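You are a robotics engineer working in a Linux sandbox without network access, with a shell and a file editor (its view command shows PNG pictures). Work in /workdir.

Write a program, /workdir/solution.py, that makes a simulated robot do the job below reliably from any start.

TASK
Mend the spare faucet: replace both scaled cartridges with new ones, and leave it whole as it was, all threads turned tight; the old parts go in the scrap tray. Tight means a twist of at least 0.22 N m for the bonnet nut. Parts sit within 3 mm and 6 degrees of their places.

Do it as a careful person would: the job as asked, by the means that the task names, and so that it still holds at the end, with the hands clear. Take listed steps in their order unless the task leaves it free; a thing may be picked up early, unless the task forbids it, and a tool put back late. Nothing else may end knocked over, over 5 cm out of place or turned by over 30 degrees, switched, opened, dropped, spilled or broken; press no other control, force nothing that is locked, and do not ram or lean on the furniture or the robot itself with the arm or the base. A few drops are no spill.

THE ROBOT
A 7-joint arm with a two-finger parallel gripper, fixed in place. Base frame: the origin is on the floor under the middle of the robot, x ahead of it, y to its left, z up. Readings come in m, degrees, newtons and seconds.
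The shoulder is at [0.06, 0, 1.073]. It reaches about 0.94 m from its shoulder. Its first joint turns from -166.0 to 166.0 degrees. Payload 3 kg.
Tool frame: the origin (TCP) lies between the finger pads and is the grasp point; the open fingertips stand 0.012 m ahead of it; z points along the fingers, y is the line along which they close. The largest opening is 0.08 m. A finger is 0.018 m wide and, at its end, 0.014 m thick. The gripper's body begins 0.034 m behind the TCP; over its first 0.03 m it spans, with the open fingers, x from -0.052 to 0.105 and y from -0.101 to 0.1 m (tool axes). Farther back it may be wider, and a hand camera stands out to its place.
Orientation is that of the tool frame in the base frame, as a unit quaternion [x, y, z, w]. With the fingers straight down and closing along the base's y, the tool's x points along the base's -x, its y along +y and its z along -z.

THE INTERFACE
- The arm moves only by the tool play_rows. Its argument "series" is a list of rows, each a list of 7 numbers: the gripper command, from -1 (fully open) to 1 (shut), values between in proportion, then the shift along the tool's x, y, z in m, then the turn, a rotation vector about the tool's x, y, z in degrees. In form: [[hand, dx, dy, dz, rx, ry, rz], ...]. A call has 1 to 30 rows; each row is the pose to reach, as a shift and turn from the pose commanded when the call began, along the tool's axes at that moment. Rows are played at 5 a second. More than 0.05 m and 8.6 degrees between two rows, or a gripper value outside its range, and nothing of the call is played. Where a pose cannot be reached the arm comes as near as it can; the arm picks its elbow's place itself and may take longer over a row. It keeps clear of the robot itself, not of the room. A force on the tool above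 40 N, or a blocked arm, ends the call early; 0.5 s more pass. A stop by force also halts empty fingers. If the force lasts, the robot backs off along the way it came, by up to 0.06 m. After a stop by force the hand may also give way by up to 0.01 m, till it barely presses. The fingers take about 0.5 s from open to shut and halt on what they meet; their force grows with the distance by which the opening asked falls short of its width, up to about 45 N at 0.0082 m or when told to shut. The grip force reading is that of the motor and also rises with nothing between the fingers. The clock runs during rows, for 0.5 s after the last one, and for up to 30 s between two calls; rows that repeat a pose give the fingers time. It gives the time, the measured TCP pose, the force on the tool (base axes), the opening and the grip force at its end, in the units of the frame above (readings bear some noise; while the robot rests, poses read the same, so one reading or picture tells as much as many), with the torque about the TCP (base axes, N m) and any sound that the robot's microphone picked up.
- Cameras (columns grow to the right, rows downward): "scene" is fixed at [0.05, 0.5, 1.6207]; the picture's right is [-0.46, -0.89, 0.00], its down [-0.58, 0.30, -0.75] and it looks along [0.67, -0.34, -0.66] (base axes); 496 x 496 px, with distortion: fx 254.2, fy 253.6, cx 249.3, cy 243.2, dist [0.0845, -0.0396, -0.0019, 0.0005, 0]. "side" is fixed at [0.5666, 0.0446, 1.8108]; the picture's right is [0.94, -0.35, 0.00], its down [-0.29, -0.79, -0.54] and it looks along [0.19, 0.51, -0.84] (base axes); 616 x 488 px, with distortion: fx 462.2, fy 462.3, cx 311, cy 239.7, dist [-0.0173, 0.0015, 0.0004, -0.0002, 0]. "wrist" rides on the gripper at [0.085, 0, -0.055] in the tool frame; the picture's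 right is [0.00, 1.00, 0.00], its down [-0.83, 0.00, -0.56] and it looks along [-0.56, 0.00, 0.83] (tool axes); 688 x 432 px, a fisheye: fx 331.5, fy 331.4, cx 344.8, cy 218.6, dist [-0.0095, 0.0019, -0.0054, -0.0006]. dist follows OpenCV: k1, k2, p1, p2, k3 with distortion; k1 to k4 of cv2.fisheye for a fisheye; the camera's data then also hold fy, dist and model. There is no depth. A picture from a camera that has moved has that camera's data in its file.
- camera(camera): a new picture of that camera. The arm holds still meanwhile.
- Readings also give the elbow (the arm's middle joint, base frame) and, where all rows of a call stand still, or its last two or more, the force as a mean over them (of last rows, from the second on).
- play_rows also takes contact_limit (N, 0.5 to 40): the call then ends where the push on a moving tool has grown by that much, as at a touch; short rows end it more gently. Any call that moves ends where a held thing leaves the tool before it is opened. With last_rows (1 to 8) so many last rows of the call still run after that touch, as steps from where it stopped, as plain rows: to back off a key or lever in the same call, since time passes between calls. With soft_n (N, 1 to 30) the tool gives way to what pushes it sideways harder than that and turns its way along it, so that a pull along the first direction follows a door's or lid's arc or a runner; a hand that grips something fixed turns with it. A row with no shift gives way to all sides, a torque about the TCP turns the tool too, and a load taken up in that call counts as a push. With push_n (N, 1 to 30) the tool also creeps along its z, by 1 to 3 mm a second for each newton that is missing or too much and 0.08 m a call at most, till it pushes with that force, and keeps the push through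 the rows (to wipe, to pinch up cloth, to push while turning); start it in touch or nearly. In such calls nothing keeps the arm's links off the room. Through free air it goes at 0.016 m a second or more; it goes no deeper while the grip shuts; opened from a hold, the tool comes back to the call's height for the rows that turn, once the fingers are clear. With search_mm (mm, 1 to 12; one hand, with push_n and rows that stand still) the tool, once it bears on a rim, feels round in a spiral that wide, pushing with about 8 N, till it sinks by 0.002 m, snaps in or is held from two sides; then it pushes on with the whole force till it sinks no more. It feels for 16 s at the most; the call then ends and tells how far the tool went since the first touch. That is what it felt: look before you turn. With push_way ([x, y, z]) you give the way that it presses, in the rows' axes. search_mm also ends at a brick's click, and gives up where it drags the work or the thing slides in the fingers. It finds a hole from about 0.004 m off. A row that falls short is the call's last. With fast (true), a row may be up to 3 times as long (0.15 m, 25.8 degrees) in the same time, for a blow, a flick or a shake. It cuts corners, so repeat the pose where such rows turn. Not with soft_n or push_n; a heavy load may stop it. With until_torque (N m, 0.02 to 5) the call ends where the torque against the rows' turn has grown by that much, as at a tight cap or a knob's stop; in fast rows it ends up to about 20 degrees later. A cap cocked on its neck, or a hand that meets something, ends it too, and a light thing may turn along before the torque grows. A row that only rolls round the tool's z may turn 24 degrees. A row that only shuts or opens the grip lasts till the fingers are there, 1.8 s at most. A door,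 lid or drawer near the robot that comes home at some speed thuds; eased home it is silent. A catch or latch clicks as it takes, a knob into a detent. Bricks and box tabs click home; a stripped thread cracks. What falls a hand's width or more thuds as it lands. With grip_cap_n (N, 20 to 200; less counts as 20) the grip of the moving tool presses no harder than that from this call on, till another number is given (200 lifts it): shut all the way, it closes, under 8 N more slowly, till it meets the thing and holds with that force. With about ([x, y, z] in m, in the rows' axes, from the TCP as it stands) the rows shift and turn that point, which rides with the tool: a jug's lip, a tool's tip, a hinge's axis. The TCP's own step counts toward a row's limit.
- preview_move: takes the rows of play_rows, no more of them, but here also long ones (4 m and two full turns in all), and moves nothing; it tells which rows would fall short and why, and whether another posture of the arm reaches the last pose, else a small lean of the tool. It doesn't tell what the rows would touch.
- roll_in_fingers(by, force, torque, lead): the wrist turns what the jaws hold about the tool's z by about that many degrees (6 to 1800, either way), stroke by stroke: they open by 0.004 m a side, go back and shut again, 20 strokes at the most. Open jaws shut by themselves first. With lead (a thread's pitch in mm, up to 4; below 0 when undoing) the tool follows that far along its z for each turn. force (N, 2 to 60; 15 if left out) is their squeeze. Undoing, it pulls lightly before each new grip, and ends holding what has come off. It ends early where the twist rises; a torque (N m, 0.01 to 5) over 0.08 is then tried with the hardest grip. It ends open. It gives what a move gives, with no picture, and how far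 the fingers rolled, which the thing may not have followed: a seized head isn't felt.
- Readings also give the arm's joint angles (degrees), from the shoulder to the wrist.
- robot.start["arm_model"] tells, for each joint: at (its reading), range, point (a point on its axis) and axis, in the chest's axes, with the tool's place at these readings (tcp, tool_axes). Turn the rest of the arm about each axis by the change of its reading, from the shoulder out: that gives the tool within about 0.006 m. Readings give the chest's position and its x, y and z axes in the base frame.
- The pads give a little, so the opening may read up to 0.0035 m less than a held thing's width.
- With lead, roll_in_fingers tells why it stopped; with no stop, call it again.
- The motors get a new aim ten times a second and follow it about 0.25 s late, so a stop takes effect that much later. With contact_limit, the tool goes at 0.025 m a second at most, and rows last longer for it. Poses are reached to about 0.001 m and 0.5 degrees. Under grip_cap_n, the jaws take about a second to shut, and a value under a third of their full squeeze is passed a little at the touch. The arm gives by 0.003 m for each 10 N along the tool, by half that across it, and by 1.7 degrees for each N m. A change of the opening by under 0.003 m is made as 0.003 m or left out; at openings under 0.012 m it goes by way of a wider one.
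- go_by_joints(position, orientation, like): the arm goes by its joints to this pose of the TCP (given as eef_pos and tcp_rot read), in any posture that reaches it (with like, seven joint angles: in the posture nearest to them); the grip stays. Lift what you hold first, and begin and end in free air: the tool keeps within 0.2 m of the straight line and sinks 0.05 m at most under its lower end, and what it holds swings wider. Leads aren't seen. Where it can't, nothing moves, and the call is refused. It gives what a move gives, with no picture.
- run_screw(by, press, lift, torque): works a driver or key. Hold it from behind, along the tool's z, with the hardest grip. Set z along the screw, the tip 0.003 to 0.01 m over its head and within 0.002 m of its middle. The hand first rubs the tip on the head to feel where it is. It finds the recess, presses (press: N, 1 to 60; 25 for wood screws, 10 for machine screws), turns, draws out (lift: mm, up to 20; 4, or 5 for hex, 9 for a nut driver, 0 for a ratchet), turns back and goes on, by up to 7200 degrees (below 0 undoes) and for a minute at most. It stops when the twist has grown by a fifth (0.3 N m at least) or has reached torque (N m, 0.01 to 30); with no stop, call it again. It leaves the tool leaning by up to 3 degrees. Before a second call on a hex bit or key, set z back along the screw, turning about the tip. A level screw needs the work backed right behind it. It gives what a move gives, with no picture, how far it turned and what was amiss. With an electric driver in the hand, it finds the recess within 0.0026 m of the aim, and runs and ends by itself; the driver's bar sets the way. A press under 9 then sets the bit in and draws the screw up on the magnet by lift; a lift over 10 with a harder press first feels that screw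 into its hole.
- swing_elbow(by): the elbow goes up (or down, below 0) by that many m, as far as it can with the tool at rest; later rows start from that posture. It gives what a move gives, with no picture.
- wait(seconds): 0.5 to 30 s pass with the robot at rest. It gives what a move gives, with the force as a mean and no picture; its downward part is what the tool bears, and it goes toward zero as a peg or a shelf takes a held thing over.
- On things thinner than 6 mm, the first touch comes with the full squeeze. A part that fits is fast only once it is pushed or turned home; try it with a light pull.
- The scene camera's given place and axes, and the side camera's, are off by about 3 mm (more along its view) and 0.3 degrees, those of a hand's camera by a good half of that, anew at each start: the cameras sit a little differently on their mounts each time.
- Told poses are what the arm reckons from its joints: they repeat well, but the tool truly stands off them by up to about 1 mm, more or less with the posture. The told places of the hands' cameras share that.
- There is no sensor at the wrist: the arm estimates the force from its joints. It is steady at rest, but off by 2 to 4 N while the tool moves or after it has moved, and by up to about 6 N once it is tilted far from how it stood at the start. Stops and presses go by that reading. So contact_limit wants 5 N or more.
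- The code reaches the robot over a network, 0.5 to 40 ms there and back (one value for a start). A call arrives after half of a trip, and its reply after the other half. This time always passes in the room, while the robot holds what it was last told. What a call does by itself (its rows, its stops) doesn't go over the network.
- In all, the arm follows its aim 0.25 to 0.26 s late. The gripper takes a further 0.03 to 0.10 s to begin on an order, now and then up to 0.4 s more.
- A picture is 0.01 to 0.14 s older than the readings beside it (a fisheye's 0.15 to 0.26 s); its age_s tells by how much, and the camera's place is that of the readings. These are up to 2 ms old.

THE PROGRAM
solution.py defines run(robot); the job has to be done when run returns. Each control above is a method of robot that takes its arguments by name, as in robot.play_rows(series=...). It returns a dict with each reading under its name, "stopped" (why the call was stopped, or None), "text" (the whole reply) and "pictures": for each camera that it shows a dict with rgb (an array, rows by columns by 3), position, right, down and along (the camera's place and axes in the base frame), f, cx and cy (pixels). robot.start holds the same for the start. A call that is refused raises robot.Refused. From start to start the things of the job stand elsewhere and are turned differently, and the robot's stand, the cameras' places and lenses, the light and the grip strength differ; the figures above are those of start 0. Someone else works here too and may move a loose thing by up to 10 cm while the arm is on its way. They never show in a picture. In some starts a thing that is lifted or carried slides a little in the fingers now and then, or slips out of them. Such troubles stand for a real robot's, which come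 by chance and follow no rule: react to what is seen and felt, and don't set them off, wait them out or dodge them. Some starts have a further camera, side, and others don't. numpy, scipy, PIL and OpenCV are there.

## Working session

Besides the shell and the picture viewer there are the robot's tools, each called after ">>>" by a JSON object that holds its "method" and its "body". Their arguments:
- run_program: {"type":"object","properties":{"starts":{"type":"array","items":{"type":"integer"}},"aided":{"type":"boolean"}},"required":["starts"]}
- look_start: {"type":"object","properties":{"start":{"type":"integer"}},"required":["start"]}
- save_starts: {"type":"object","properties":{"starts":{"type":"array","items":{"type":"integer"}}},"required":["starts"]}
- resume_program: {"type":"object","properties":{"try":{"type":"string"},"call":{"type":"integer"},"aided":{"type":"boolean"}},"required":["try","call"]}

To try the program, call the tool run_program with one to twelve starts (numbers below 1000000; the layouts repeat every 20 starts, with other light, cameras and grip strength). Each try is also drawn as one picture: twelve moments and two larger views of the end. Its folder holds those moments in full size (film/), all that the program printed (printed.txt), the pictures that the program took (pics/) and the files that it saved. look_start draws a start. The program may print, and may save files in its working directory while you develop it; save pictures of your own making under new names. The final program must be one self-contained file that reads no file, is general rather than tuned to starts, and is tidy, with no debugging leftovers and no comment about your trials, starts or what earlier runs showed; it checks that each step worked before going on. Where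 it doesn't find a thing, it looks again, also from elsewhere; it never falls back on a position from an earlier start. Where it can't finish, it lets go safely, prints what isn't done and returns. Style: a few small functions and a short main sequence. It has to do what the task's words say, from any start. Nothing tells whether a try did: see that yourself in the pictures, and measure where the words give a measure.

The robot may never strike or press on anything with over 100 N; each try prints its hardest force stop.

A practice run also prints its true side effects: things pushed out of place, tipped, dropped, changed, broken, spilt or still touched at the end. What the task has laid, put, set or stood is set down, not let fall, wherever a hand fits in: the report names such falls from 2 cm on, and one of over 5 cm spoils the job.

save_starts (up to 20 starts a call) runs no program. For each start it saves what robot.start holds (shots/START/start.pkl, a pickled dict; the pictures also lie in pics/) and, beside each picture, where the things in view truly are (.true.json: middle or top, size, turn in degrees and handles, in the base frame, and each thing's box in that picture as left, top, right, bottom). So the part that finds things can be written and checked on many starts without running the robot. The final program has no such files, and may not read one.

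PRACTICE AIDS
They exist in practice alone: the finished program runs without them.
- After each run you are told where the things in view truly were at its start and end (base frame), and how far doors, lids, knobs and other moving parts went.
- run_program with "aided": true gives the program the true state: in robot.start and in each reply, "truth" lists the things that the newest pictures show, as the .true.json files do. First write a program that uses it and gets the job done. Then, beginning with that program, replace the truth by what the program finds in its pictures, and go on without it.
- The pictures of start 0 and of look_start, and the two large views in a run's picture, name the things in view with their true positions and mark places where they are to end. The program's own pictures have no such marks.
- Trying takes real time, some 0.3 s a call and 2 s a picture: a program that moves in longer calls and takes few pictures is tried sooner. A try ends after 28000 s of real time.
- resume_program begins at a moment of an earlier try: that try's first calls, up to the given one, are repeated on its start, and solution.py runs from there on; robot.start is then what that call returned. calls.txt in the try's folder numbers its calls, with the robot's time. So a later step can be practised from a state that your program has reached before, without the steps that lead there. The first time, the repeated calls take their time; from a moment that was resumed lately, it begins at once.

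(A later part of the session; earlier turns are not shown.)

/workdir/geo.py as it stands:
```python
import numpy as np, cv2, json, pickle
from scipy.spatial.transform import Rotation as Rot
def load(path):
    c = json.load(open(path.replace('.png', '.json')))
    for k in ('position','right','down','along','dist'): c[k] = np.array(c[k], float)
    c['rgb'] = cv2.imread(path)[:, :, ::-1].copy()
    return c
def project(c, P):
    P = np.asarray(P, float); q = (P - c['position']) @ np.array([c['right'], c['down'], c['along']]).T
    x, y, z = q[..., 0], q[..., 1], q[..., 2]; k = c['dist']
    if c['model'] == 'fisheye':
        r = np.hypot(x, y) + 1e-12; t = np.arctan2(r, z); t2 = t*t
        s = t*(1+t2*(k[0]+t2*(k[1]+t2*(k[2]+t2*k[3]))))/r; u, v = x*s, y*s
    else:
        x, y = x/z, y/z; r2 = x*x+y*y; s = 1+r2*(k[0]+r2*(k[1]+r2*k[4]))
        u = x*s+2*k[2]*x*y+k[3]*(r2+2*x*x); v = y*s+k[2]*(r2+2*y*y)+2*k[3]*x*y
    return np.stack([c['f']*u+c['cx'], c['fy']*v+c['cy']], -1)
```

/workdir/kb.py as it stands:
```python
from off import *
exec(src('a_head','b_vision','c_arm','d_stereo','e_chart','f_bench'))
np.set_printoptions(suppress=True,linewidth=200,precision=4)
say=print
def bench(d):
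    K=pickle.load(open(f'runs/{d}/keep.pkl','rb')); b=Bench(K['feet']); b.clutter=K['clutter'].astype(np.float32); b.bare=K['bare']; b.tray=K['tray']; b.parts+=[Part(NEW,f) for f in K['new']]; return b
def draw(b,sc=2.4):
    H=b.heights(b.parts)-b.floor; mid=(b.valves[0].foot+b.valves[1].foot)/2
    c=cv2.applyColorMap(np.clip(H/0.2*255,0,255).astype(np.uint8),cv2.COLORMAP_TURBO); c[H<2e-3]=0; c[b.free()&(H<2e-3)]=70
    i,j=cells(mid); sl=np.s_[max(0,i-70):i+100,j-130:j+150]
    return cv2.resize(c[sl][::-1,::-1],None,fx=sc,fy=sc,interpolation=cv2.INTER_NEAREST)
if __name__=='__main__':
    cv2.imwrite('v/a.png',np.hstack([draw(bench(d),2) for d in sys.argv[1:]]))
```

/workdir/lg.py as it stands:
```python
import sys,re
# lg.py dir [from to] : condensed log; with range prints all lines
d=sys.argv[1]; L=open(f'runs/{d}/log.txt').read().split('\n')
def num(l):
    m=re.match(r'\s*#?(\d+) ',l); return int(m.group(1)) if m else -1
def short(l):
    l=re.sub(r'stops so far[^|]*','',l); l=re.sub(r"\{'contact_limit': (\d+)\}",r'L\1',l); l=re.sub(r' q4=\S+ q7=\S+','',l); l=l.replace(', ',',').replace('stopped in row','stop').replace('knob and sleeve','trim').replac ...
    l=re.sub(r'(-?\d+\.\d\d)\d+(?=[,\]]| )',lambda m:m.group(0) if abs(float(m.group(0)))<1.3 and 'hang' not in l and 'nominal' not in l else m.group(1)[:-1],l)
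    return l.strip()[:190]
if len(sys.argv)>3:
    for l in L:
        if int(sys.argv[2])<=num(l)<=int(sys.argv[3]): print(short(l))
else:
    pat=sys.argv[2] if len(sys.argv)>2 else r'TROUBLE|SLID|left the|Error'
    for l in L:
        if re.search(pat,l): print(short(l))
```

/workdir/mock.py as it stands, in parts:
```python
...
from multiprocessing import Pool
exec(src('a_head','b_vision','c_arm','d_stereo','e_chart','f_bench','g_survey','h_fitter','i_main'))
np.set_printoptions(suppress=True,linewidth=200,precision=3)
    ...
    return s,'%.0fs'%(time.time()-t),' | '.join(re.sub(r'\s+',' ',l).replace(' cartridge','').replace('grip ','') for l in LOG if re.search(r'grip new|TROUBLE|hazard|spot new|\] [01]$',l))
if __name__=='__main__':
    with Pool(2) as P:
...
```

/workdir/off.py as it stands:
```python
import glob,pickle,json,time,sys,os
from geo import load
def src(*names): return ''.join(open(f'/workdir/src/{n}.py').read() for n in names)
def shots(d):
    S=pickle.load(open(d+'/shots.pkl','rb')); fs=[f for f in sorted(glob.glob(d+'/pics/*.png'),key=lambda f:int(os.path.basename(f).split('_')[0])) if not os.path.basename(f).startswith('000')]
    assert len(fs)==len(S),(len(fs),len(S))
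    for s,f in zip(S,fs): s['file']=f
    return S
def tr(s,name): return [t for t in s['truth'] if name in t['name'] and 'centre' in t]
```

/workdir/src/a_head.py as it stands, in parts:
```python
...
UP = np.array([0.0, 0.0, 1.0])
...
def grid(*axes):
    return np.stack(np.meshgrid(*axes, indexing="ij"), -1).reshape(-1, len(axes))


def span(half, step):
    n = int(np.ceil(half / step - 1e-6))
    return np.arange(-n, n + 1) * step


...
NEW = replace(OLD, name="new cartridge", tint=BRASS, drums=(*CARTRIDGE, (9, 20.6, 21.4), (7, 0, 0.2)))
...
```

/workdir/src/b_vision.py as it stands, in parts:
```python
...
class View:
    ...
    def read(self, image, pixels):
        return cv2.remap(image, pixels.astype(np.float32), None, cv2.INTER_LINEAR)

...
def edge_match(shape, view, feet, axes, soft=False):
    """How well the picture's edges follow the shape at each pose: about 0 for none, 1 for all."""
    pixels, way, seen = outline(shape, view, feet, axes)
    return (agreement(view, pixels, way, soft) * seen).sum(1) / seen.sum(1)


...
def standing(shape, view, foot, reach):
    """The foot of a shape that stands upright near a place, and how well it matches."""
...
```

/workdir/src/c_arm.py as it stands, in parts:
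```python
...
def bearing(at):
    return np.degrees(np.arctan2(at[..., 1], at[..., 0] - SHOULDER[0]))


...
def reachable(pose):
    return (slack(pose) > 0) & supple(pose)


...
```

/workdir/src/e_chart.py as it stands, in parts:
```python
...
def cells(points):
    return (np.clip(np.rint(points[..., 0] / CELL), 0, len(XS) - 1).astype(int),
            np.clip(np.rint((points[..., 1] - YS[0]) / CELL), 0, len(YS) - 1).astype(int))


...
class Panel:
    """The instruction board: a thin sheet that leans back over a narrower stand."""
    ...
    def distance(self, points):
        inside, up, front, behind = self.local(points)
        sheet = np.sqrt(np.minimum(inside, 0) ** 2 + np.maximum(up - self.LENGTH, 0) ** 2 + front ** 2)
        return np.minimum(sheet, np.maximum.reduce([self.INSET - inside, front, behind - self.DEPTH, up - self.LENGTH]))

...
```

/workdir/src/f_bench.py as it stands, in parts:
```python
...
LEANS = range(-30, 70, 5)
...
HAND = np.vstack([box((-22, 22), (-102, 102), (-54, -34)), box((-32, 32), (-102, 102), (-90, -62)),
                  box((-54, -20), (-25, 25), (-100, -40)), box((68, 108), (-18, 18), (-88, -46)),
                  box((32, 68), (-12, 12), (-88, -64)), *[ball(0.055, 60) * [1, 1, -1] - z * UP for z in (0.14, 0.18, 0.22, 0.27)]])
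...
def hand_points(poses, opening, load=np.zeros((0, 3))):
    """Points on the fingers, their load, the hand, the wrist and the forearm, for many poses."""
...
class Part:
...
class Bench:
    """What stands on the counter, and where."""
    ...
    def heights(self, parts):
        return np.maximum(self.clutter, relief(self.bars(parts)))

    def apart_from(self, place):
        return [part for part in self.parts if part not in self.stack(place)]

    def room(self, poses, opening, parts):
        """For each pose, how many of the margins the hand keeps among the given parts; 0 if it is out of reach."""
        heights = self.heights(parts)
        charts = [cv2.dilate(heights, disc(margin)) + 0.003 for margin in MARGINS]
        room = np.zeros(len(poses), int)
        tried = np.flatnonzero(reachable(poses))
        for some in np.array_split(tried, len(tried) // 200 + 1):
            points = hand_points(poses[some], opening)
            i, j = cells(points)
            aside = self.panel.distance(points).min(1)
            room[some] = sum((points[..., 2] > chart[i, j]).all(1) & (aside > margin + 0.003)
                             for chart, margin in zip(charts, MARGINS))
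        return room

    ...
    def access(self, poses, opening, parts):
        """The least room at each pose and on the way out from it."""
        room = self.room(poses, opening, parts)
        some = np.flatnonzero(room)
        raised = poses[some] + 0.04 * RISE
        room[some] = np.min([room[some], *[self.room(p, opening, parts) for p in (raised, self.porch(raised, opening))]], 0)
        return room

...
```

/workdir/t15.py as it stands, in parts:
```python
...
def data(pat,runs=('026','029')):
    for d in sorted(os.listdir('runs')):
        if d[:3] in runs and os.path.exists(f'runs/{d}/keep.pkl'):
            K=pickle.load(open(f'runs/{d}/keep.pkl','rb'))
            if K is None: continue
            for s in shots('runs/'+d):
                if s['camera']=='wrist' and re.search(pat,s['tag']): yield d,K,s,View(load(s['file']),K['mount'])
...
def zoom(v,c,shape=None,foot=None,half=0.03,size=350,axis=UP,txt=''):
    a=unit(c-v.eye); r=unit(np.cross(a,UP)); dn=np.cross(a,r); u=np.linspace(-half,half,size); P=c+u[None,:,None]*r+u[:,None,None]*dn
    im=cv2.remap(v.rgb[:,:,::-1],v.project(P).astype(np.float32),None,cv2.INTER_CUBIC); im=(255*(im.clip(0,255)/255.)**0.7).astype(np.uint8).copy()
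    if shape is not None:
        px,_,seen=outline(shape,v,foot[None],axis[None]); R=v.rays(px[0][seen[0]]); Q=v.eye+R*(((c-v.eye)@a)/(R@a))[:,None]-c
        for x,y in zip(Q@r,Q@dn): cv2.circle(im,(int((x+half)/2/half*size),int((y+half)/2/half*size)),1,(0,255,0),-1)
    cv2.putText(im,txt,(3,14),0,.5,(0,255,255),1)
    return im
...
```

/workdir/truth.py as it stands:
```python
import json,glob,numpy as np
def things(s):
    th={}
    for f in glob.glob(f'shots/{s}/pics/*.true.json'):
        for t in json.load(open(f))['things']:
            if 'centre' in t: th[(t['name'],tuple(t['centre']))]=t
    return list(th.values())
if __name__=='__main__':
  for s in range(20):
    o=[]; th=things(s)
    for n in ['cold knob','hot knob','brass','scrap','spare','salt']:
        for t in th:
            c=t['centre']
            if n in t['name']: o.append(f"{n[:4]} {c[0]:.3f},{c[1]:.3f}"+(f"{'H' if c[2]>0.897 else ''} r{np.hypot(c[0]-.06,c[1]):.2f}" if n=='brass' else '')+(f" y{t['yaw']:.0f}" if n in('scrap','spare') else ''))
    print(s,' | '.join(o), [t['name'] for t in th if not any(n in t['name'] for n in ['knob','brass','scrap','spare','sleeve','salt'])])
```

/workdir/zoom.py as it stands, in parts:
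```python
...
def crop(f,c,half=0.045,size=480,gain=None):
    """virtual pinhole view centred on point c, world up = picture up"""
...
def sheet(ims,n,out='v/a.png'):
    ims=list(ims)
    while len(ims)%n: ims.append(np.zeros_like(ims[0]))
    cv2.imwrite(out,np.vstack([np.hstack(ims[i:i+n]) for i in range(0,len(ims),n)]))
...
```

View /workdir/runs/034_start200/film.png

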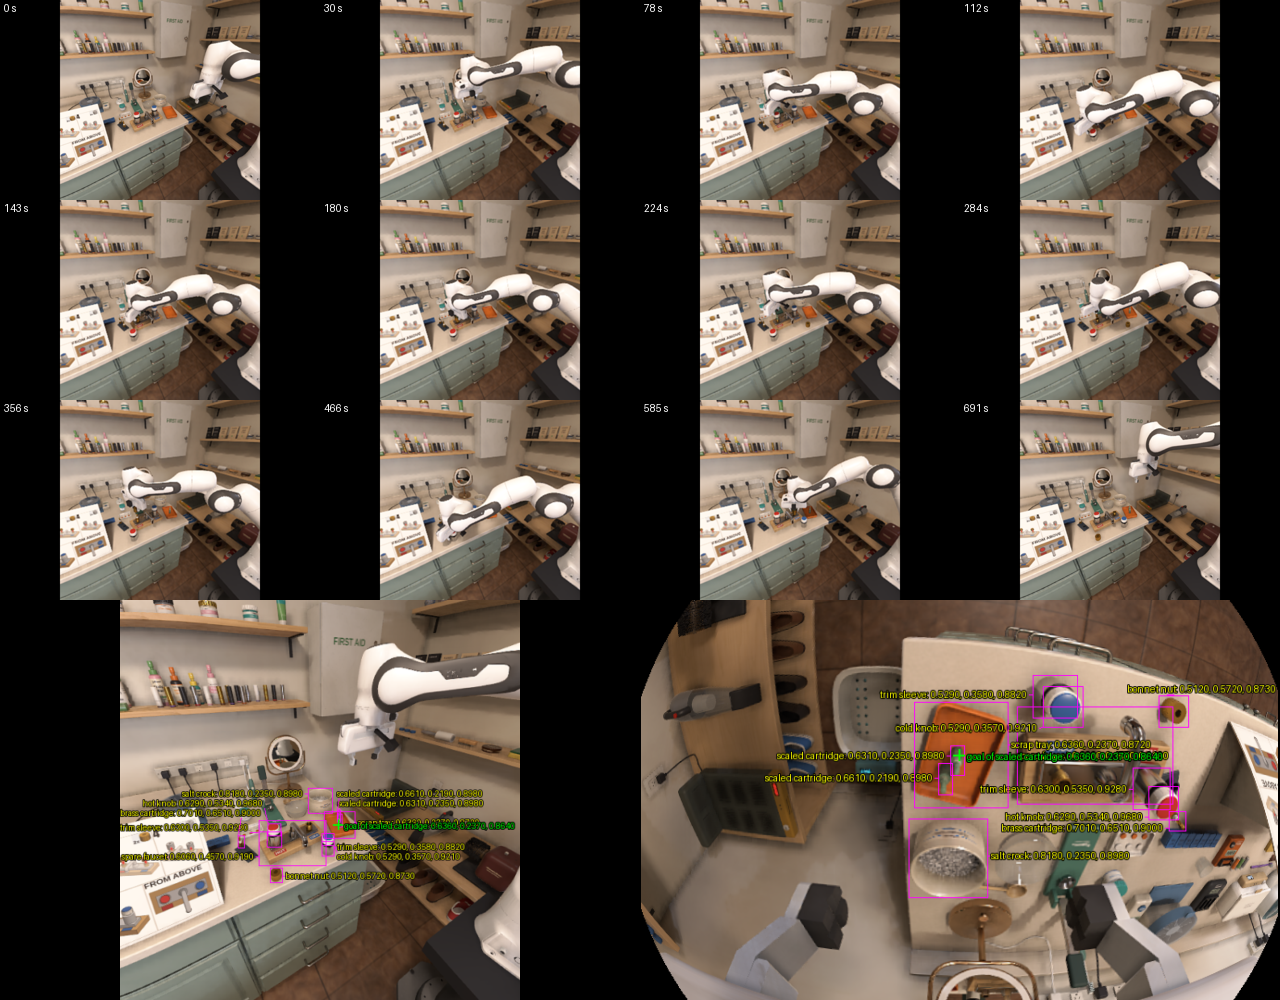

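```bash
cd /workdir; cat > t21.py <<'EOF'
from off import *
exec(src('a_head','b_vision','c_arm','d_stereo','e_chart','f_bench','g_survey','h_fitter'))
np.set_printoptions(suppress=True,linewidth=200,precision=3)
def say(*a): pass
def bench(f):
    K=pickle.load(open(f,'rb')); b=Bench(K['feet']); b.clutter=K['clutter'].astype(np.float32); b.bare=K['bare']; b.tray=K['tray']; b.parts+=[Part(NEW,f) for f in K['new']]
    b.panel=Panel.__new__(Panel); b.panel.__dict__=K['panel']; return b
def draw(b,name,pts=None):
    h=b.heights(b.parts)-b.floor
    im=cv2.applyColorMap(np.uint8(np.clip(h/0.15,0,1)*255),cv2.COLORMAP_TURBO); im[(h<=0)]=(40,40,40); im[b.bare&(h<=0)]=(110,110,110)
    if b.tray is not None: im[b.tray&(h<0.03)]=(0,140,255)
    p=b.panel
    for u in np.linspace(0,p.LENGTH,30):
        for a in (0,0.2):
            i,j=cells(p.corner+u*p.up+a*p.across); im[i,j]=255
    if pts is not None:
        i,j=cells(pts); im[i,j]=(255,0,255)
    c=np.mean([v.foot for v in b.valves],0); i,j=cells(c)
    im=im[max(i-120,0):i+110,max(j-150,0):j+150][::-1,::-1]
    return cv2.resize(im,None,fx=2.5,fy=2.5,interpolation=cv2.INTER_NEAREST)
if __name__=='__main__':
  ims=[]
  for f in ('runs/034_start200/keep.pkl','v/bench0.pkl','runs/034_start211/keep.pkl','v/bench11.pkl'):
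    b=bench(f); print(f,[p.foot for p in b.parts[8:]])
    far=max(b.parts[8:],key=lambda p:np.linalg.norm(p.foot[:2]))
    at=far.foot+0.057*UP
    poses=grid(*at[:,None],bearing(at)+span(300,5),LEANS)
    ok=reachable(poses); print('reachable',ok.sum())
    for name,among in (('valves',b.valves),('all but spares',b.parts[:8]),('all',b.apart_from(far.foot))):
        room=b.access(poses,NEW.opening,among); print(name,np.bincount(room), poses[room==room.max()][:6,3:].tolist())
    P=poses[ok]; pts=hand_points(P,NEW.opening); h=b.heights(b.valves); i,j=cells(pts)
    over=(pts[...,2]-h[i,j]); aside=b.panel.distance(pts)
    k=np.argsort(-np.minimum(over.min(1),aside.min(1)))[:8]
    for q in k: print(P[q,3:], 'over %.3f pt %d'%(over[q].min(),over[q].argmin()),pts[q,over[q].argmin()],'aside %.3f pt %d'%(aside[q].min(),aside[q].argmin()))
    print(len(HAND),pts.shape)
    ims.append(draw(b,f,pts[k[0]][pts[k[0],:,2]<b.floor+0.1]))
  cv2.imwrite('v/a.png',np.vstack([np.hstack(ims[:2]),np.hstack(ims[2:])]))
EOF
python3 t21.py
```

```text
runs/034_start200/keep.pkl [array([0.646, 0.631, 0.869]), array([0.699, 0.65 , 0.858])]
reachable 22
valves [2420] [[-254.4890396803576, -30.0], [-254.4890396803576, -25.0], [-254.4890396803576, -20.0], [-254.4890396803576, -15.0], [-254.4890396803576, -10.0], [-254.4890396803576, -5.0]]
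all but spares [2420] [[-254.4890396803576, -30.0], [-254.4890396803576, -25.0], [-254.4890396803576, -20.0], [-254.4890396803576, -15.0], [-254.4890396803576, -10.0], [-254.4890396803576, -5.0]]
all [2420] [[-254.4890396803576, -30.0], [-254.4890396803576, -25.0], [-254.4890396803576, -20.0], [-254.4890396803576, -15.0], [-254.4890396803576, -10.0], [-254.4890396803576, -5.0]]
[195.511  55.   ] over 0.003 pt 1417 [0.556 0.464 0.981] aside 0.038 pt 241
[205.511  45.   ] over 0.001 pt 1422 [0.534 0.463 0.979] aside 0.039 pt 510
[200.511  50.   ] over -0.002 pt 1422 [0.531 0.464 0.975] aside 0.038 pt 360
[190.511  60.   ] over -0.005 pt 355 [0.636 0.544 0.925] aside 0.036 pt 241
[215.511  40.   ] over -0.005 pt 1430 [0.557 0.468 0.973] aside 0.040 pt 710
[220.511  40.   ] over -0.007 pt 1430 [0.558 0.465 0.97 ] aside 0.042 pt 710
[225.511  40.   ] over -0.008 pt 1430 [0.559 0.463 0.969] aside 0.046 pt 710
[190.511  65.   ] over -0.012 pt 355 [0.635 0.544 0.918] aside 0.036 pt 241
1282 (22, 1744, 3)
v/bench0.pkl [array([0.648, 0.632, 0.866]), array([0.701, 0.651, 0.866])]
reachable 22
valves [2416    3    1] [[195.44345693050798, 55.0]]
all but spares [2420] [[-254.55654306949202, -30.0], [-254.55654306949202, -25.0], [-254.55654306949202, -20.0], [-254.55654306949202, -15.0], [-254.55654306949202, -10.0], [-254.55654306949202, -5.0]]
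all [2420] [[-254.55654306949202, -30.0], [-254.55654306949202, -25.0], [-254.55654306949202, -20.0], [-254.55654306949202, -15.0], [-254.55654306949202, -10.0], [-254.55654306949202, -5.0]]
[205.443  45.   ] over 0.010 pt 1488 [0.525 0.447 0.988] aside 0.035 pt 610
[195.443  55.   ] over 0.010 pt 1417 [0.556 0.465 0.988] aside 0.035 pt 288
[200.443  50.   ] over 0.007 pt 1488 [0.522 0.448 0.984] aside 0.034 pt 460
[195.443  60.   ] over 0.004 pt 1417 [0.556 0.462 0.982] aside 0.034 pt 710
[190.443  60.   ] over 0.004 pt 355 [0.637 0.545 0.933] aside 0.037 pt 241
[220.443  40.   ] over 0.001 pt 1430 [0.559 0.466 0.978] aside 0.039 pt 710
[225.443  40.   ] over 0.000 pt 1430 [0.561 0.464 0.978] aside 0.044 pt 710
[190.443  65.   ] over -0.004 pt 355 [0.637 0.544 0.926] aside 0.038 pt 241
1282 (22, 1744, 3)
runs/034_start211/keep.pkl [array([0.531, 0.647, 0.861]), array([0.694, 0.66 , 0.858])]
reachable 14
valves [2420] [[-253.88233585688545, -30.0], [-253.88233585688545, -25.0], [-253.88233585688545, -20.0], [-253.88233585688545, -15.0], [-253.88233585688545, -10.0], [-253.88233585688545, -5.0]]
all but spares [2420] [[-253.88233585688545, -30.0], [-253.88233585688545, -25.0], [-253.88233585688545, -20.0], [-253.88233585688545, -15.0], [-253.88233585688545, -10.0], [-253.88233585688545, -5.0]]
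all [2420] [[-253.88233585688545, -30.0], [-253.88233585688545, -25.0], [-253.88233585688545, -20.0], [-253.88233585688545, -15.0], [-253.88233585688545, -10.0], [-253.88233585688545, -5.0]]
[191.118  65.   ] over 0.002 pt 785 [0.632 0.673 0.883] aside 0.036 pt 710
[211.118  45.   ] over -0.003 pt 1488 [0.523 0.448 0.975] aside 0.036 pt 710
[201.118  50.   ] over -0.004 pt 1488 [0.516 0.454 0.975] aside 0.035 pt 610
[206.118  50.   ] over -0.011 pt 1422 [0.531 0.463 0.968] aside 0.034 pt 710
[216.118  45.   ] over -0.011 pt 1422 [0.534 0.46  0.967] aside 0.039 pt 710
[201.118  55.   ] over -0.011 pt 1488 [0.517 0.449 0.967] aside 0.033 pt 710
[196.118  60.   ] over -0.012 pt 1488 [0.51  0.456 0.966] aside 0.034 pt 710
[206.118  55.   ] over -0.027 pt 1493 [0.508 0.459 0.952] aside 0.034 pt 710
1282 (14, 1744, 3)
v/bench11.pkl [array([0.53 , 0.648, 0.86 ]), array([0.694, 0.66 , 0.866])]
reachable 17
valves [2419    0    0    1] [[201.1510740682232, 50.0]]
all but spares [2420] [[-253.8489259317768, -30.0], [-253.8489259317768, -25.0], [-253.8489259317768, -20.0], [-253.8489259317768, -15.0], [-253.8489259317768, -10.0], [-253.8489259317768, -5.0]]
all [2420] [[-253.8489259317768, -30.0], [-253.8489259317768, -25.0], [-253.8489259317768, -20.0], [-253.8489259317768, -15.0], [-253.8489259317768, -10.0], [-253.8489259317768, -5.0]]
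[191.151  65.   ] over 0.011 pt 1475 [0.517 0.452 0.989] aside 0.029 pt 710
[211.151  45.   ] over 0.005 pt 1488 [0.522 0.448 0.983] aside 0.037 pt 710
[201.151  50.   ] over 0.004 pt 1488 [0.516 0.454 0.983] aside 0.032 pt 710
[196.151  55.   ] over 0.002 pt 1488 [0.51  0.459 0.98 ] aside 0.031 pt 710
[206.151  50.   ] over -0.003 pt 1422 [0.531 0.463 0.976] aside 0.034 pt 710
[216.151  45.   ] over -0.003 pt 1422 [0.533 0.461 0.976] aside 0.042 pt 711
[201.151  55.   ] over -0.003 pt 1488 [0.516 0.449 0.975] aside 0.031 pt 710
[196.151  60.   ] over -0.004 pt 1488 [0.51  0.456 0.974] aside 0.029 pt 710
1282 (17, 1744, 3)
```

```bash
cd /workdir; cat t15.py | head -40; cat t7.py | head -30; ls runs | grep -E '^02[2-8]' | tr '\n' ' '
```

```text
from off import *
exec(src('a_head','b_vision','c_arm'))
from zoom import sheet
def data(pat,runs=('026','029')):
    for d in sorted(os.listdir('runs')):
        if d[:3] in runs and os.path.exists(f'runs/{d}/keep.pkl'):
            K=pickle.load(open(f'runs/{d}/keep.pkl','rb'))
            if K is None: continue
            for s in shots('runs/'+d):
                if s['camera']=='wrist' and re.search(pat,s['tag']): yield d,K,s,View(load(s['file']),K['mount'])
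import re
def zoom(v,c,shape=None,foot=None,half=0.03,size=350,axis=UP,txt=''):
    a=unit(c-v.eye); r=unit(np.cross(a,UP)); dn=np.cross(a,r); u=np.linspace(-half,half,size); P=c+u[None,:,None]*r+u[:,None,None]*dn
    im=cv2.remap(v.rgb[:,:,::-1],v.project(P).astype(np.float32),None,cv2.INTER_CUBIC); im=(255*(im.clip(0,255)/255.)**0.7).astype(np.uint8).copy()
    if shape is not None:
        px,_,seen=outline(shape,v,foot[None],axis[None]); R=v.rays(px[0][seen[0]]); Q=v.eye+R*(((c-v.eye)@a)/(R@a))[:,None]-c
        for x,y in zip(Q@r,Q@dn): cv2.circle(im,(int((x+half)/2/half*size),int((y+half)/2/half*size)),1,(0,255,0),-1)
    cv2.putText(im,txt,(3,14),0,.5,(0,255,255),1)
    return im
def valve(K,s):
    t=tr(s,'spare faucet')[0]; a=np.radians(t['yaw']); c=np.array(t['centre'])
    # knobs lie 0.0305 behind the faucet's middle, 0.075 to each side
    ex=np.array([np.cos(a),np.sin(a),0]); ey=np.cross(UP,ex)
    vs=[c+0.0305*ey+k*0.075*ex for k in(1,-1)]; v=min(vs,key=lambda v:np.linalg.norm(v[:2]-s['at'][:2])); v[2]=K['feet'][0,2]-0.045; return v
if __name__=='__main__':
    ims=[];last=None
    for d,K,s,v in data('offer new'):
        if d==last: continue
        last=d; f=valve(K,s); ims.append(zoom(v,f+0.028*UP,BOSS,f,half=0.035,size=450,txt=d+' '+str(s['call'])))
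    sheet(ims[:6],3)
from kb import *
import truth
D={int(d.split('start')[1]):d for d in os.listdir('runs') if d[:3] in('026','027','028')}
if __name__=='__main__':
  ims=[]
  for s in range(20):
    b=bench(D[s]); im=draw(b,1.3); cv2.putText(im,str(s),(3,15),0,.6,(255,255,255),2); ims.append(im)
    T=[np.array(t['centre'])-[0,0,.034] for t in truth.things(s) if 'brass' in t['name']]
    out=[]
    for p in b.parts[8:]:
        e=min((p.foot-t for t in T),key=np.linalg.norm)
        say=lambda *a: out.append(f'{a[2]} room {a[3]}')
        import kb; kb.say=say
        try: b.grip_for(p)
        except Trouble: out.append('NONE')
        out[-1]=f'{p.foot[:2].round(3)} e{np.linalg.norm(e)*1000:.1f} '+out[-1]
    print(s,*out,sep=' | ')
  cv2.imwrite('v/a.png',np.vstack([np.hstack(ims[i:i+4]) for i in range(0,20,4)]))
022_start11 022_start13 022_start7 022_start8 023_start18 024_start18 025_start18 026_start1 026_start11 026_start18 027_start0 027_start2 027_start3 027_start4 027_start5 027_start6 027_start7 027_start8 027_start9 028_start10 028_start12 028_start13 028_start14 028_start15 028_start16 028_start17 028_start19 
```

```bash
cd /workdir; cat > t22.py <<'EOF'
from off import *
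from zoom import *
ims=[]
for d,c in (('runs/034_start200',(0.675,0.64,0.89)),('runs/034_start209',None)):
    S=shots(d)
    if c is None:
        ts=tr(S[7],'brass'); print([t['centre'] for t in ts]); c=np.mean([t['centre'] for t in ts],0)
    for k in (1,3,5,7,8,9):
        ims.append(crop(S[k]['file'],c,half=0.09,size=400))
sheet(ims,4)
EOF
python3 t22.py; python3 lg.py 034_start209 'heights|see new|s \['
```

```text
[[0.546, 0.557, 0.9], [0.441, 0.585, 0.894]]
#30 [41]s [0.388,0.4407,0.5842,0.861] [0.2566,0.545,0.5555,0.8681] [0.1869,0.893,0.2212,0.8546] [0.0826,0.652,-0.0477,0.8614] [0.0794,0.8865,0.2473,0.8636]
#132 [271] heights [0.312,0.27]
#132 [271] see new [0.5461,0.5615,0.8599] moved [1.0625,6.0,-8.25] match 0.3121 ERR [0.1,4.5,-5.9] t0
#134 [273] heights [0.306,0.293]
#134 [273] see new [0.5466,0.5611,0.8599] moved [0.5625,-0.375,0.0] match 0.306 ERR [0.6,4.1,-5.9] t0
```

View /workdir/v/a.png

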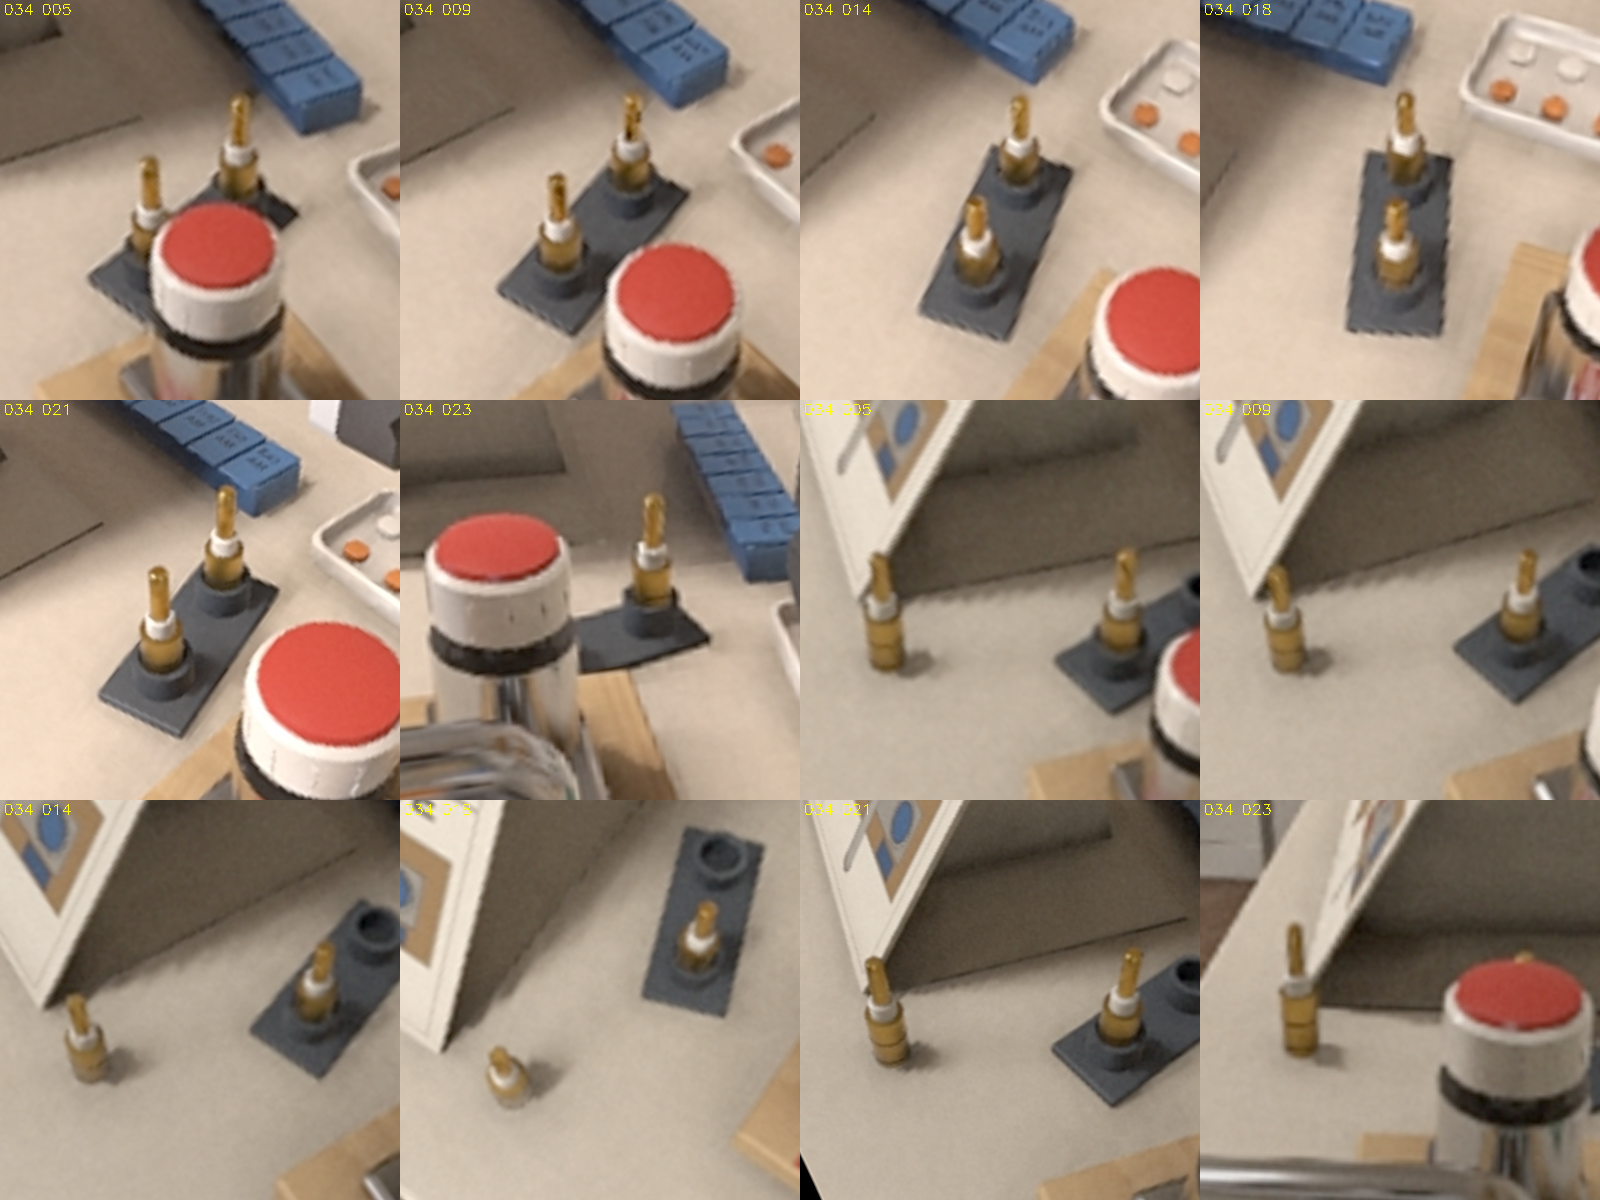

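```bash
cd /workdir; cat t17.py; cat > t23.py <<'EOF'
from t15 import *
SOCK=replace(NEW,drums=((12.5,0,12),(9,16,36),(6,36,43.75),(4,44,68.5)),holes=())
D=[]
for d,K,s,v in data('grasp new',('029','031','034')):
    ts=tr(s,'brass'); t=min(ts,key=lambda t:np.linalg.norm(np.array(t['centre'][:2])-s['at'][:2])); f=np.array(t['centre'])-0.034*UP
    if np.linalg.norm(f[:2]-s['at'][:2])<0.02 and f[2]>0.863 and f[2]<0.87: D.append((d,s,v,f))
print(len(D))
if __name__=='__main__':
    sheet([zoom(v,f+0.03*UP,SOCK,f,half=0.04,size=400,txt=d+' '+str(s['call'])) for d,s,v,f in D[:12]],4)
EOF
python3 t23.py
```

```text
from t16 import *
def bias(sh,V,f):
    f=f.copy()
    sc=lambda xy:np.mean([edge_match(sh,v,np.c_[xy,np.full(len(xy),f[2])],np.tile(UP,(len(xy),1))) for v in V],0)
    xy,m=climb(sc,f[:2],[.0005,.0005]); f[:2]=xy
    R=[standing(sh,v,f,0.006) for v in V]
    return f,m,[np.round(1000*np.array([(r[0]-f)@e[0] for e in facing(v,f[None],UP[None])[:2]]),1).tolist() for v,r in zip(V,R)],[round(float(r[1]),2) for r in R]
def fit(make,p,keys):
    p=np.array(p,float); F={k:np.array(P[k][1]) for k in keys}
    for k in keys: F[k]=bias(make(p),G[k],F[k])[0]
    tot=lambda p:sum(edge_match(make(p),v,F[k][None],UP[None])[0] for k in keys for v in G[k])
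    for it in range(4):
        for i in range(len(p)):
            ds=np.arange(-2.5,2.6,.25); p[i]+=ds[np.argmax([tot(p+d*np.eye(len(p))[i]) for d in ds])]
        for k in keys: F[k]=bias(make(p),G[k],F[k])[0]
    print(p)
    for k in keys: print(k,*bias(make(p),G[k],F[k]))
if __name__=='__main__':
    fit(lambda p:replace(BOSS,drums=((p[0],p[1],p[2]),),holes=((p[3],p[4],1),)),[13.8,13,23.5,10.75,24],['boss'])
    fit(lambda p:replace(NEW,drums=((p[0],p[1],p[2]),(p[3],p[4],p[5]),(p[6],p[7],p[8]))),[9,3,35,6,36,44,4,44,68.5],['new','old'])
    fit(lambda p:replace(TRIM,drums=((p[0],p[1],p[2]),(p[3],p[4],p[5]),(p[6],p[7],p[8]))),[24,2,46,22,55,74,19.3,75.5,77],['trim'])
11
```

View /workdir/v/a.png

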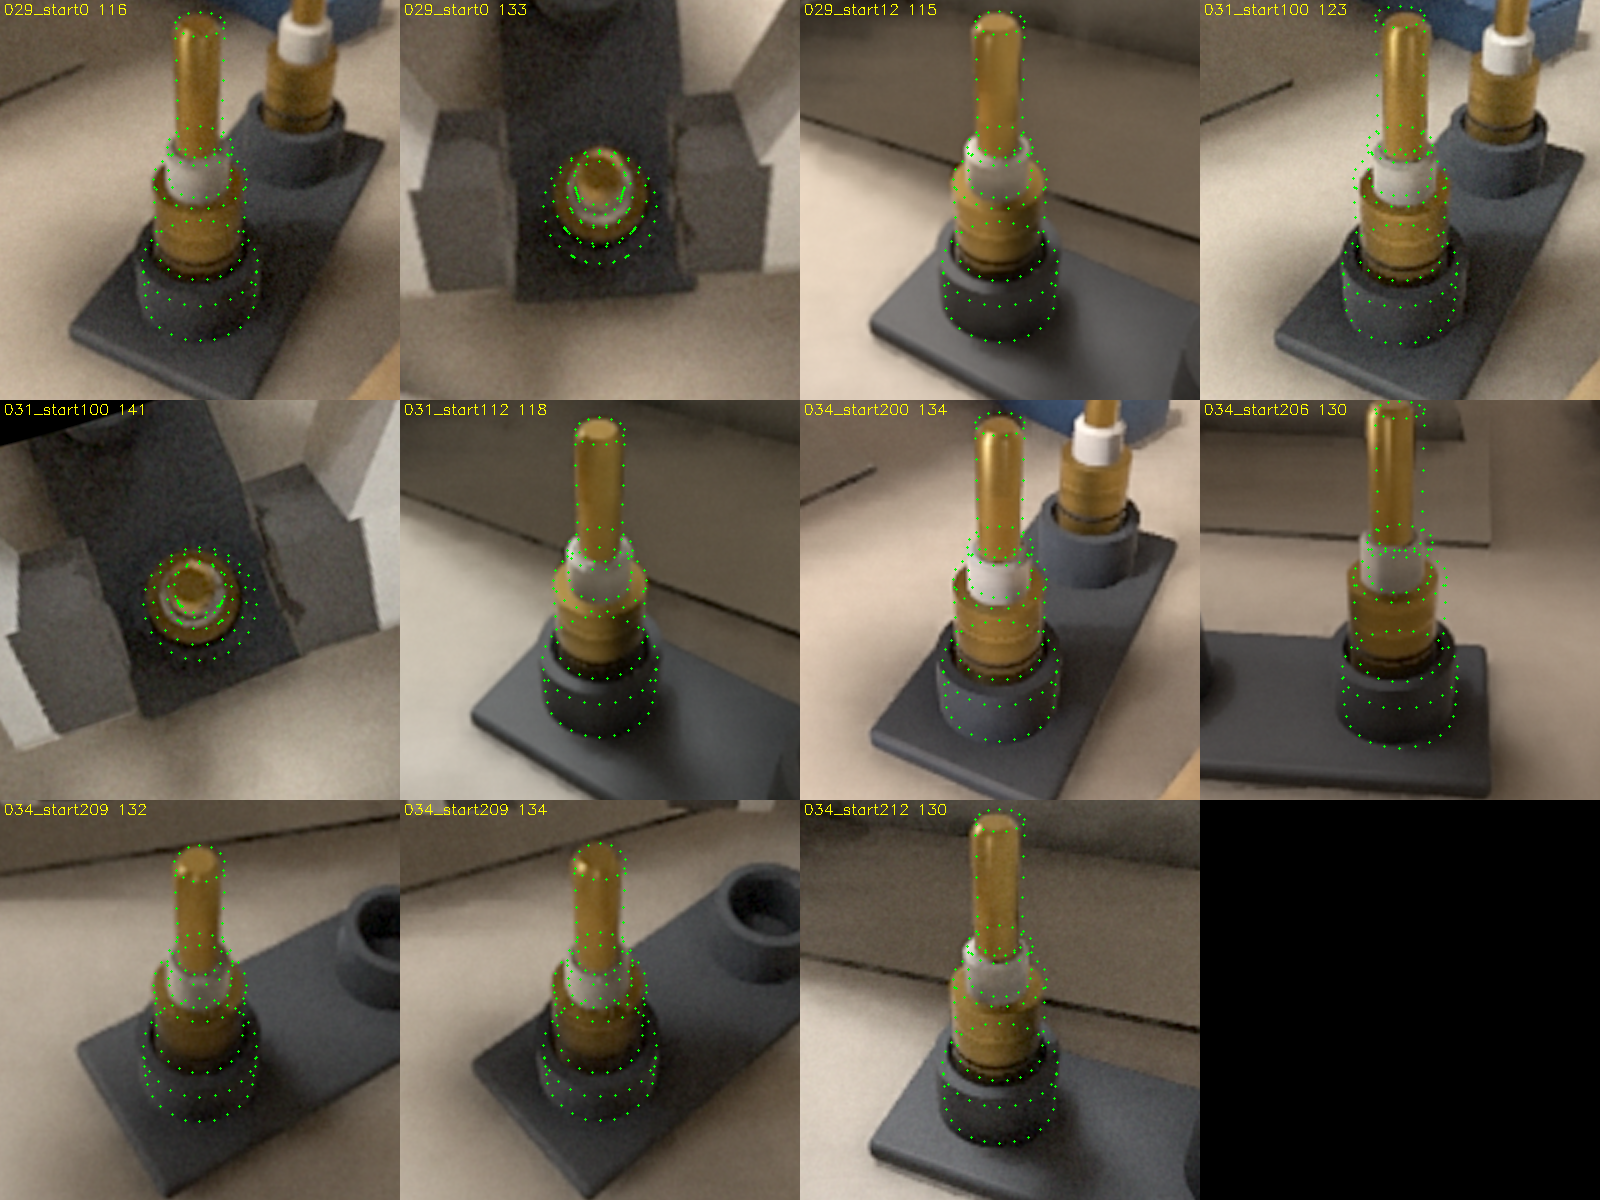

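```bash
cd /workdir; cat > t24.py <<'EOF'
from t23 import *
mk=lambda p:replace(NEW,drums=((p[0],p[1],p[2]),(9,p[3],36),(6,36,43.75),(4,44,68.5)),holes=((p[4],p[2],1),))
p=np.array([13,0,17,21,10.5]); F=[standing(SOCK,v,f,0.004)[0] for d,s,v,f in D]
tot=lambda p:sum(edge_match(mk(p),v,f[None],UP[None])[0] for (d,s,v,_),f in zip(D,F))
for it in range(3):
    for i in range(len(p)):
        ds=np.arange(-2.5,2.6,.25); p[i]+=ds[np.argmax([tot(p+d*np.eye(len(p))[i]) for d in ds])]
    F=[standing(mk(p),v,f,0.004)[0] for d,s,v,f in D]
print(p)
SOCK=mk(p)
for d,K,s,v in data('grasp new',('029','031','034')):
    ts=tr(s,'brass'); t=min(ts,key=lambda t:np.linalg.norm(np.array(t['centre'][:2])-s['at'][:2])); f=np.array(t['centre'])-0.034*UP
    if np.linalg.norm(f[:2]-s['at'][:2])>0.02: continue
    fl=K['feet'][0,2]-0.091
    a=standing(NEW,v,np.r_[f[:2],fl],0.015); b=standing(SOCK,v,np.r_[f[:2],fl+0.006],0.015)
    print(d,s['call'],'holder' if f[2]>.863 else 'counter','%.2f %.2f'%(a[1],b[1]),np.round(((b if f[2]>.863 else a)[0]-f)*1000,1))
EOF
python3 t24.py
```

```text
11
[13.25  2.   18.   23.   10.5 ]
029_start0 116 holder 0.30 0.53 [-1.  -0.4 -0.5]
029_start0 133 holder 0.55 0.52 [-0.6 -0.1 -0.5]
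029_start1 121 counter 0.56 0.25 [-1.1  0.4 -0.2]
029_start12 115 holder 0.29 0.53 [ 0.3 -1.4  0.4]
029_start13 117 counter 0.37 0.18 [-0.1 -0.5 -0. ]
029_start2 115 counter 0.34 0.29 [ 0.  -0.2 -0.1]
029_start2 119 counter 0.46 0.15 [-1.  -0.2 -0.1]
031_start100 123 holder 0.34 0.63 [-0.6 -2.1 -0.6]
031_start100 141 holder 0.61 0.56 [-0.8 -1.4 -0.6]
031_start102 120 counter 0.58 0.21 [-0.1 -0.1 -0.1]
031_start102 312 counter 0.46 0.11 [-0.8 -0.9 -0.1]
031_start112 118 holder 0.26 0.55 [ 0.5 -1.1  0.2]
034_start200 134 holder 0.32 0.64 [-1.2 -0.9 -0.5]
034_start201 131 counter 0.59 0.25 [0.1 0.8 0.3]
034_start201 348 counter 0.46 0.14 [ 0.5 -0.4  0.3]
034_start203 130 counter 0.57 0.21 [-0.8 -0.1  0.1]
034_start203 336 counter 0.55 0.17 [-0.6 -0.1  0.1]
034_start204 130 counter 0.63 0.31 [-0.2  0.2  0.1]
034_start204 427 counter 0.57 0.28 [-0.4  0.7  0.1]
034_start205 138 counter 0.52 0.26 [ 0.2 -0.9  0.1]
034_start206 130 holder 0.25 0.57 [-1.5 -0.2 -0. ]
034_start206 335 counter 0.54 0.25 [-1.2  1.8 -0. ]
034_start207 130 counter 0.63 0.26 [-0.6  1.1  0.7]
034_start207 332 counter 0.63 0.29 [0.3 0.9 0.7]
034_start208 129 counter 0.65 0.25 [ 0.2 -0.3 -0.5]
034_start208 400 counter 0.63 0.20 [ 0.6 -0.7 -0.5]
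034_start209 132 holder 0.31 0.46 [-0.4 -0.4 -0.1]
034_start209 134 holder 0.31 0.46 [-0.6 -0.1 -0.1]
034_start210 127 counter 0.53 0.15 [-1.1 -1.2 -0. ]
034_start210 336 counter 0.58 0.26 [ 0.1  0.1 -0. ]
034_start212 130 holder 0.30 0.58 [-0.2 -1.8 -0.6]
```

```bash
cd /workdir; python3 lg.py 034_start205 'left the|TROUBLE' ; n=$(python3 lg.py 034_start205 'left the' | head -1 | cut -d' ' -f1); python3 lg.py 034_start205 $((n-10)) $((n+2)) | cut -c1-200; python3 - <<'EOF'
from off import *
for d,nm in (('034_start205','nut'),('034_start209','brass'),('031_start101','knob'),('031_start101','sleeve'),('034_start208','nut')):
    S=shots('runs/'+d); print(d,len(S),S[-1]['tag'],sum(s['tag']=='after' for s in S))
    for t in tr(S[-2],nm): print('  ',{k:t[k] for k in t if k not in('box',)})
EOF
for r in 200 201 204 206 210; do python3 lg.py 034_start$r 'lift.*trim' | awk '{for(i=1;i<=NF;i++) if($i ~ /^F=/) {split($i,a,","); printf "%s ",a[3]}} END{print ""}' | cut -c1-200; done
```

```text
170 [350.4] offer bonnet nut n=22  p=[0.4778,0.4943,1.0017] yaw=154.5 lean=0.1 F=[0.5,0.6,0.0] Mz=-0.22 w=0.0 gf=25.2 stop 15: the held thing left the tool; the commanded pose is now the mea
#170 [350] TROUBLE the part slipped out of the fingers
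160 [328.9] grasp bonnet nut n=1  p=[0.5218,0.4736,1.0023] yaw=54.6 lean=0.3 F=[0.4,1.8,0.1] Mz=-0.2 w=0.0476 gf=0.1
#160 [329] grip bonnet nut [225.7,0.0] 2
#160 [329] hazard 0.036
161 [335.5] grasp bonnet nut n=22  p=[0.4313,0.5185,1.0058] yaw=-163.7 lean=0.1 F=[-0.1,0.9,-0.3] Mz=-0.1 w=0.0476 gf=0.1
162 [338.6] grasp bonnet nut n=13  p=[0.4123,0.5278,0.915] yaw=-134.6 lean=0.1 F=[0.3,-0.6,-0.9] Mz=-0.17 w=0.0476 gf=0.1
#163 [339] see bonnet nut [0.4124,0.5266,0.8601] moved [-0.125,-0.9375,0.0] match 0.8622 ERR [0.4,-2.4,0.6] t0
164 [339.9] grasp bonnet nut n=2 L12 p=[0.4123,0.5266,0.907] yaw=-134.1 lean=-0.3 F=[1.2,0.2,1.2] Mz=-0.04 w=0.0476 gf=0.0
165 [341.9] grasp bonnet nut n=5 L8 p=[0.4129,0.5265,0.8861] yaw=-134.1 lean=0.1 F=[0.6,0.6,1.4] Mz=-0.14 w=0.0476 gf=0.0
166 [343.4] grasp bonnet nut n=1  p=[0.413,0.5264,0.8862] yaw=-134.1 lean=0.1 F=[1.0,0.6,1.3] Mz=-0.14 w=0.035 gf=35.2
167 [344.6] lift bonnet nut n=2 L35 p=[0.4131,0.5262,0.8983] yaw=-134.1 lean=0.1 F=[1.2,0.1,-0.5] Mz=-0.22 w=0.035 gf=35.3
168 [345.7] lift bonnet nut n=3  p=[0.4123,0.5267,0.9185] yaw=-134.1 lean=0.1 F=[0.3,-0.2,0.1] Mz=-0.14 w=0.035 gf=35.2
#169 [346] nominal [-0.3,-0.0,26.0] ERR [0.1,-1.5,0.9] t0
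#169 [346] hang bonnet nut [1.1,0.6,-0.9,0.5] 0.9 0.8774
#169 [346] hazard 0.0264
170 [350.4] offer bonnet nut n=22  p=[0.4778,0.4943,1.0017] yaw=154.5 lean=0.1 F=[0.5,0.6,0.0] Mz=-0.22 w=0.0 gf=25.2 stop 15: the held thing left the tool; the commanded pose is now the mea
#170 [350] TROUBLE the part slipped out of the fingers
172 [351.8] after n=1  p=[0.4781,0.4943,1.0021] yaw=154.5 lean=0.1 F=[-0.3,0.5,1.1] Mz=-0.26 w=0.0801 gf=0.0
034_start205 36 after 9
   {'name': 'bonnet nut', 'centre': [0.445, 0.465, 0.878], 'size': [0.036, 0.036, 0.027], 'yaw': -97.0, 'tilt': 90, 'foot_top_z': [0.857, 0.899]}
034_start209 35 after 9
   {'name': 'brass cartridge', 'centre': [0.509, 0.511, 0.869], 'size': [0.018, 0.018, 0.068], 'yaw': 64.0, 'tilt': 90, 'foot_top_z': [0.856, 0.881]}
   {'name': 'brass cartridge', 'centre': [0.441, 0.585, 0.894], 'size': [0.018, 0.018, 0.068], 'yaw': 159.0, 'tilt': 0, 'foot_top_z': [0.86, 0.928]}
031_start101 25 after 9
   {'name': 'hot knob', 'centre': [0.662, 0.446, 0.877], 'size': [0.044, 0.044, 0.034], 'yaw': -115.0, 'tilt': 0, 'foot_top_z': [0.86, 0.894]}
   {'name': 'cold knob', 'centre': [0.557, 0.283, 0.968], 'size': [0.044, 0.044, 0.034], 'yaw': -99.0, 'tilt': 0, 'foot_top_z': [0.951, 0.985]}
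031_start101 25 after 9
   {'name': 'trim sleeve', 'centre': [0.685, 0.306, 0.882], 'size': [0.048, 0.048, 0.044], 'yaw': -95.0, 'tilt': 0, 'foot_top_z': [0.86, 0.904]}
   {'name': 'trim sleeve', 'centre': [0.557, 0.283, 0.928], 'size': [0.048, 0.048, 0.044], 'yaw': -99.0, 'tilt': 0, 'foot_top_z': [0.906, 0.95]}
034_start208 55 after 9
   {'name': 'bonnet nut', 'centre': [0.639, 0.364, 0.873], 'size': [0.036, 0.036, 0.027], 'yaw': -8.0, 'tilt': 0, 'foot_top_z': [0.86, 0.887]}
```

```bash
cd /workdir; for r in 200 201 203 204 205 206 207 208 209 210 211 212; do grep -E '^[0-9]+ .*lift (hot|cold)' runs/034_start$r/log.txt | python3 -c "
import sys,re
L=sys.stdin.read().split('\n'); o=[]
for l in L:
    m=re.search(r'F=\[(.*?)\]',l)
    if m: o.append(m.group(1).split(',')[2].strip()+('*' if 'pop' in l else ''))
print(' '.join(o[:9]))"; done; cat runs/034_start205/printed.txt | head -20
```

```text
0.0 -2.0 -5.1 -8.3 -2.2* -3.0 -3.1 -1.3 -2.2
1.2 -0.7 -3.5 -6.4 0.3* 0.6 0.0 0.4 -0.1
1.2 -0.5 -3.2 -6.0 -0.7* -0.5 -0.1 -0.9 -0.5
1.4 -0.1 -2.9 -5.8 -0.5* -0.4 -1.0 -0.4 -0.7
0.1 -1.6 -4.1 -7.5 -0.4* -1.0 -0.2 -2.1 -2.0
1.5 -0.1 -2.7 -5.6 0.9* 0.0 0.1 -0.5 -0.7
0.3 -1.5 -4.3 -0.8* -0.9 -1.0 -0.9 -1.1 -2.3
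1.2 -2.4 1.0* -0.7 -1.4 -1.5 -1.8 -1.9 -1.3
0.1 -1.7 -4.4 -7.5 -0.4* -0.9 -0.9 -0.7 -1.7
2.8 -0.5 2.7* 1.3 0.9 0.7 0.5 0.8 -0.2
1.1 -0.4 -3.0 -5.8 0.1* -0.5 -1.1 -2.6 -1.2
3.8 2.3 -0.4 -3.3 2.0* 1.3 1.4 -0.6 1.4
TROUBLE offer bonnet nut the part slipped out of the fingers
cpu 91
```

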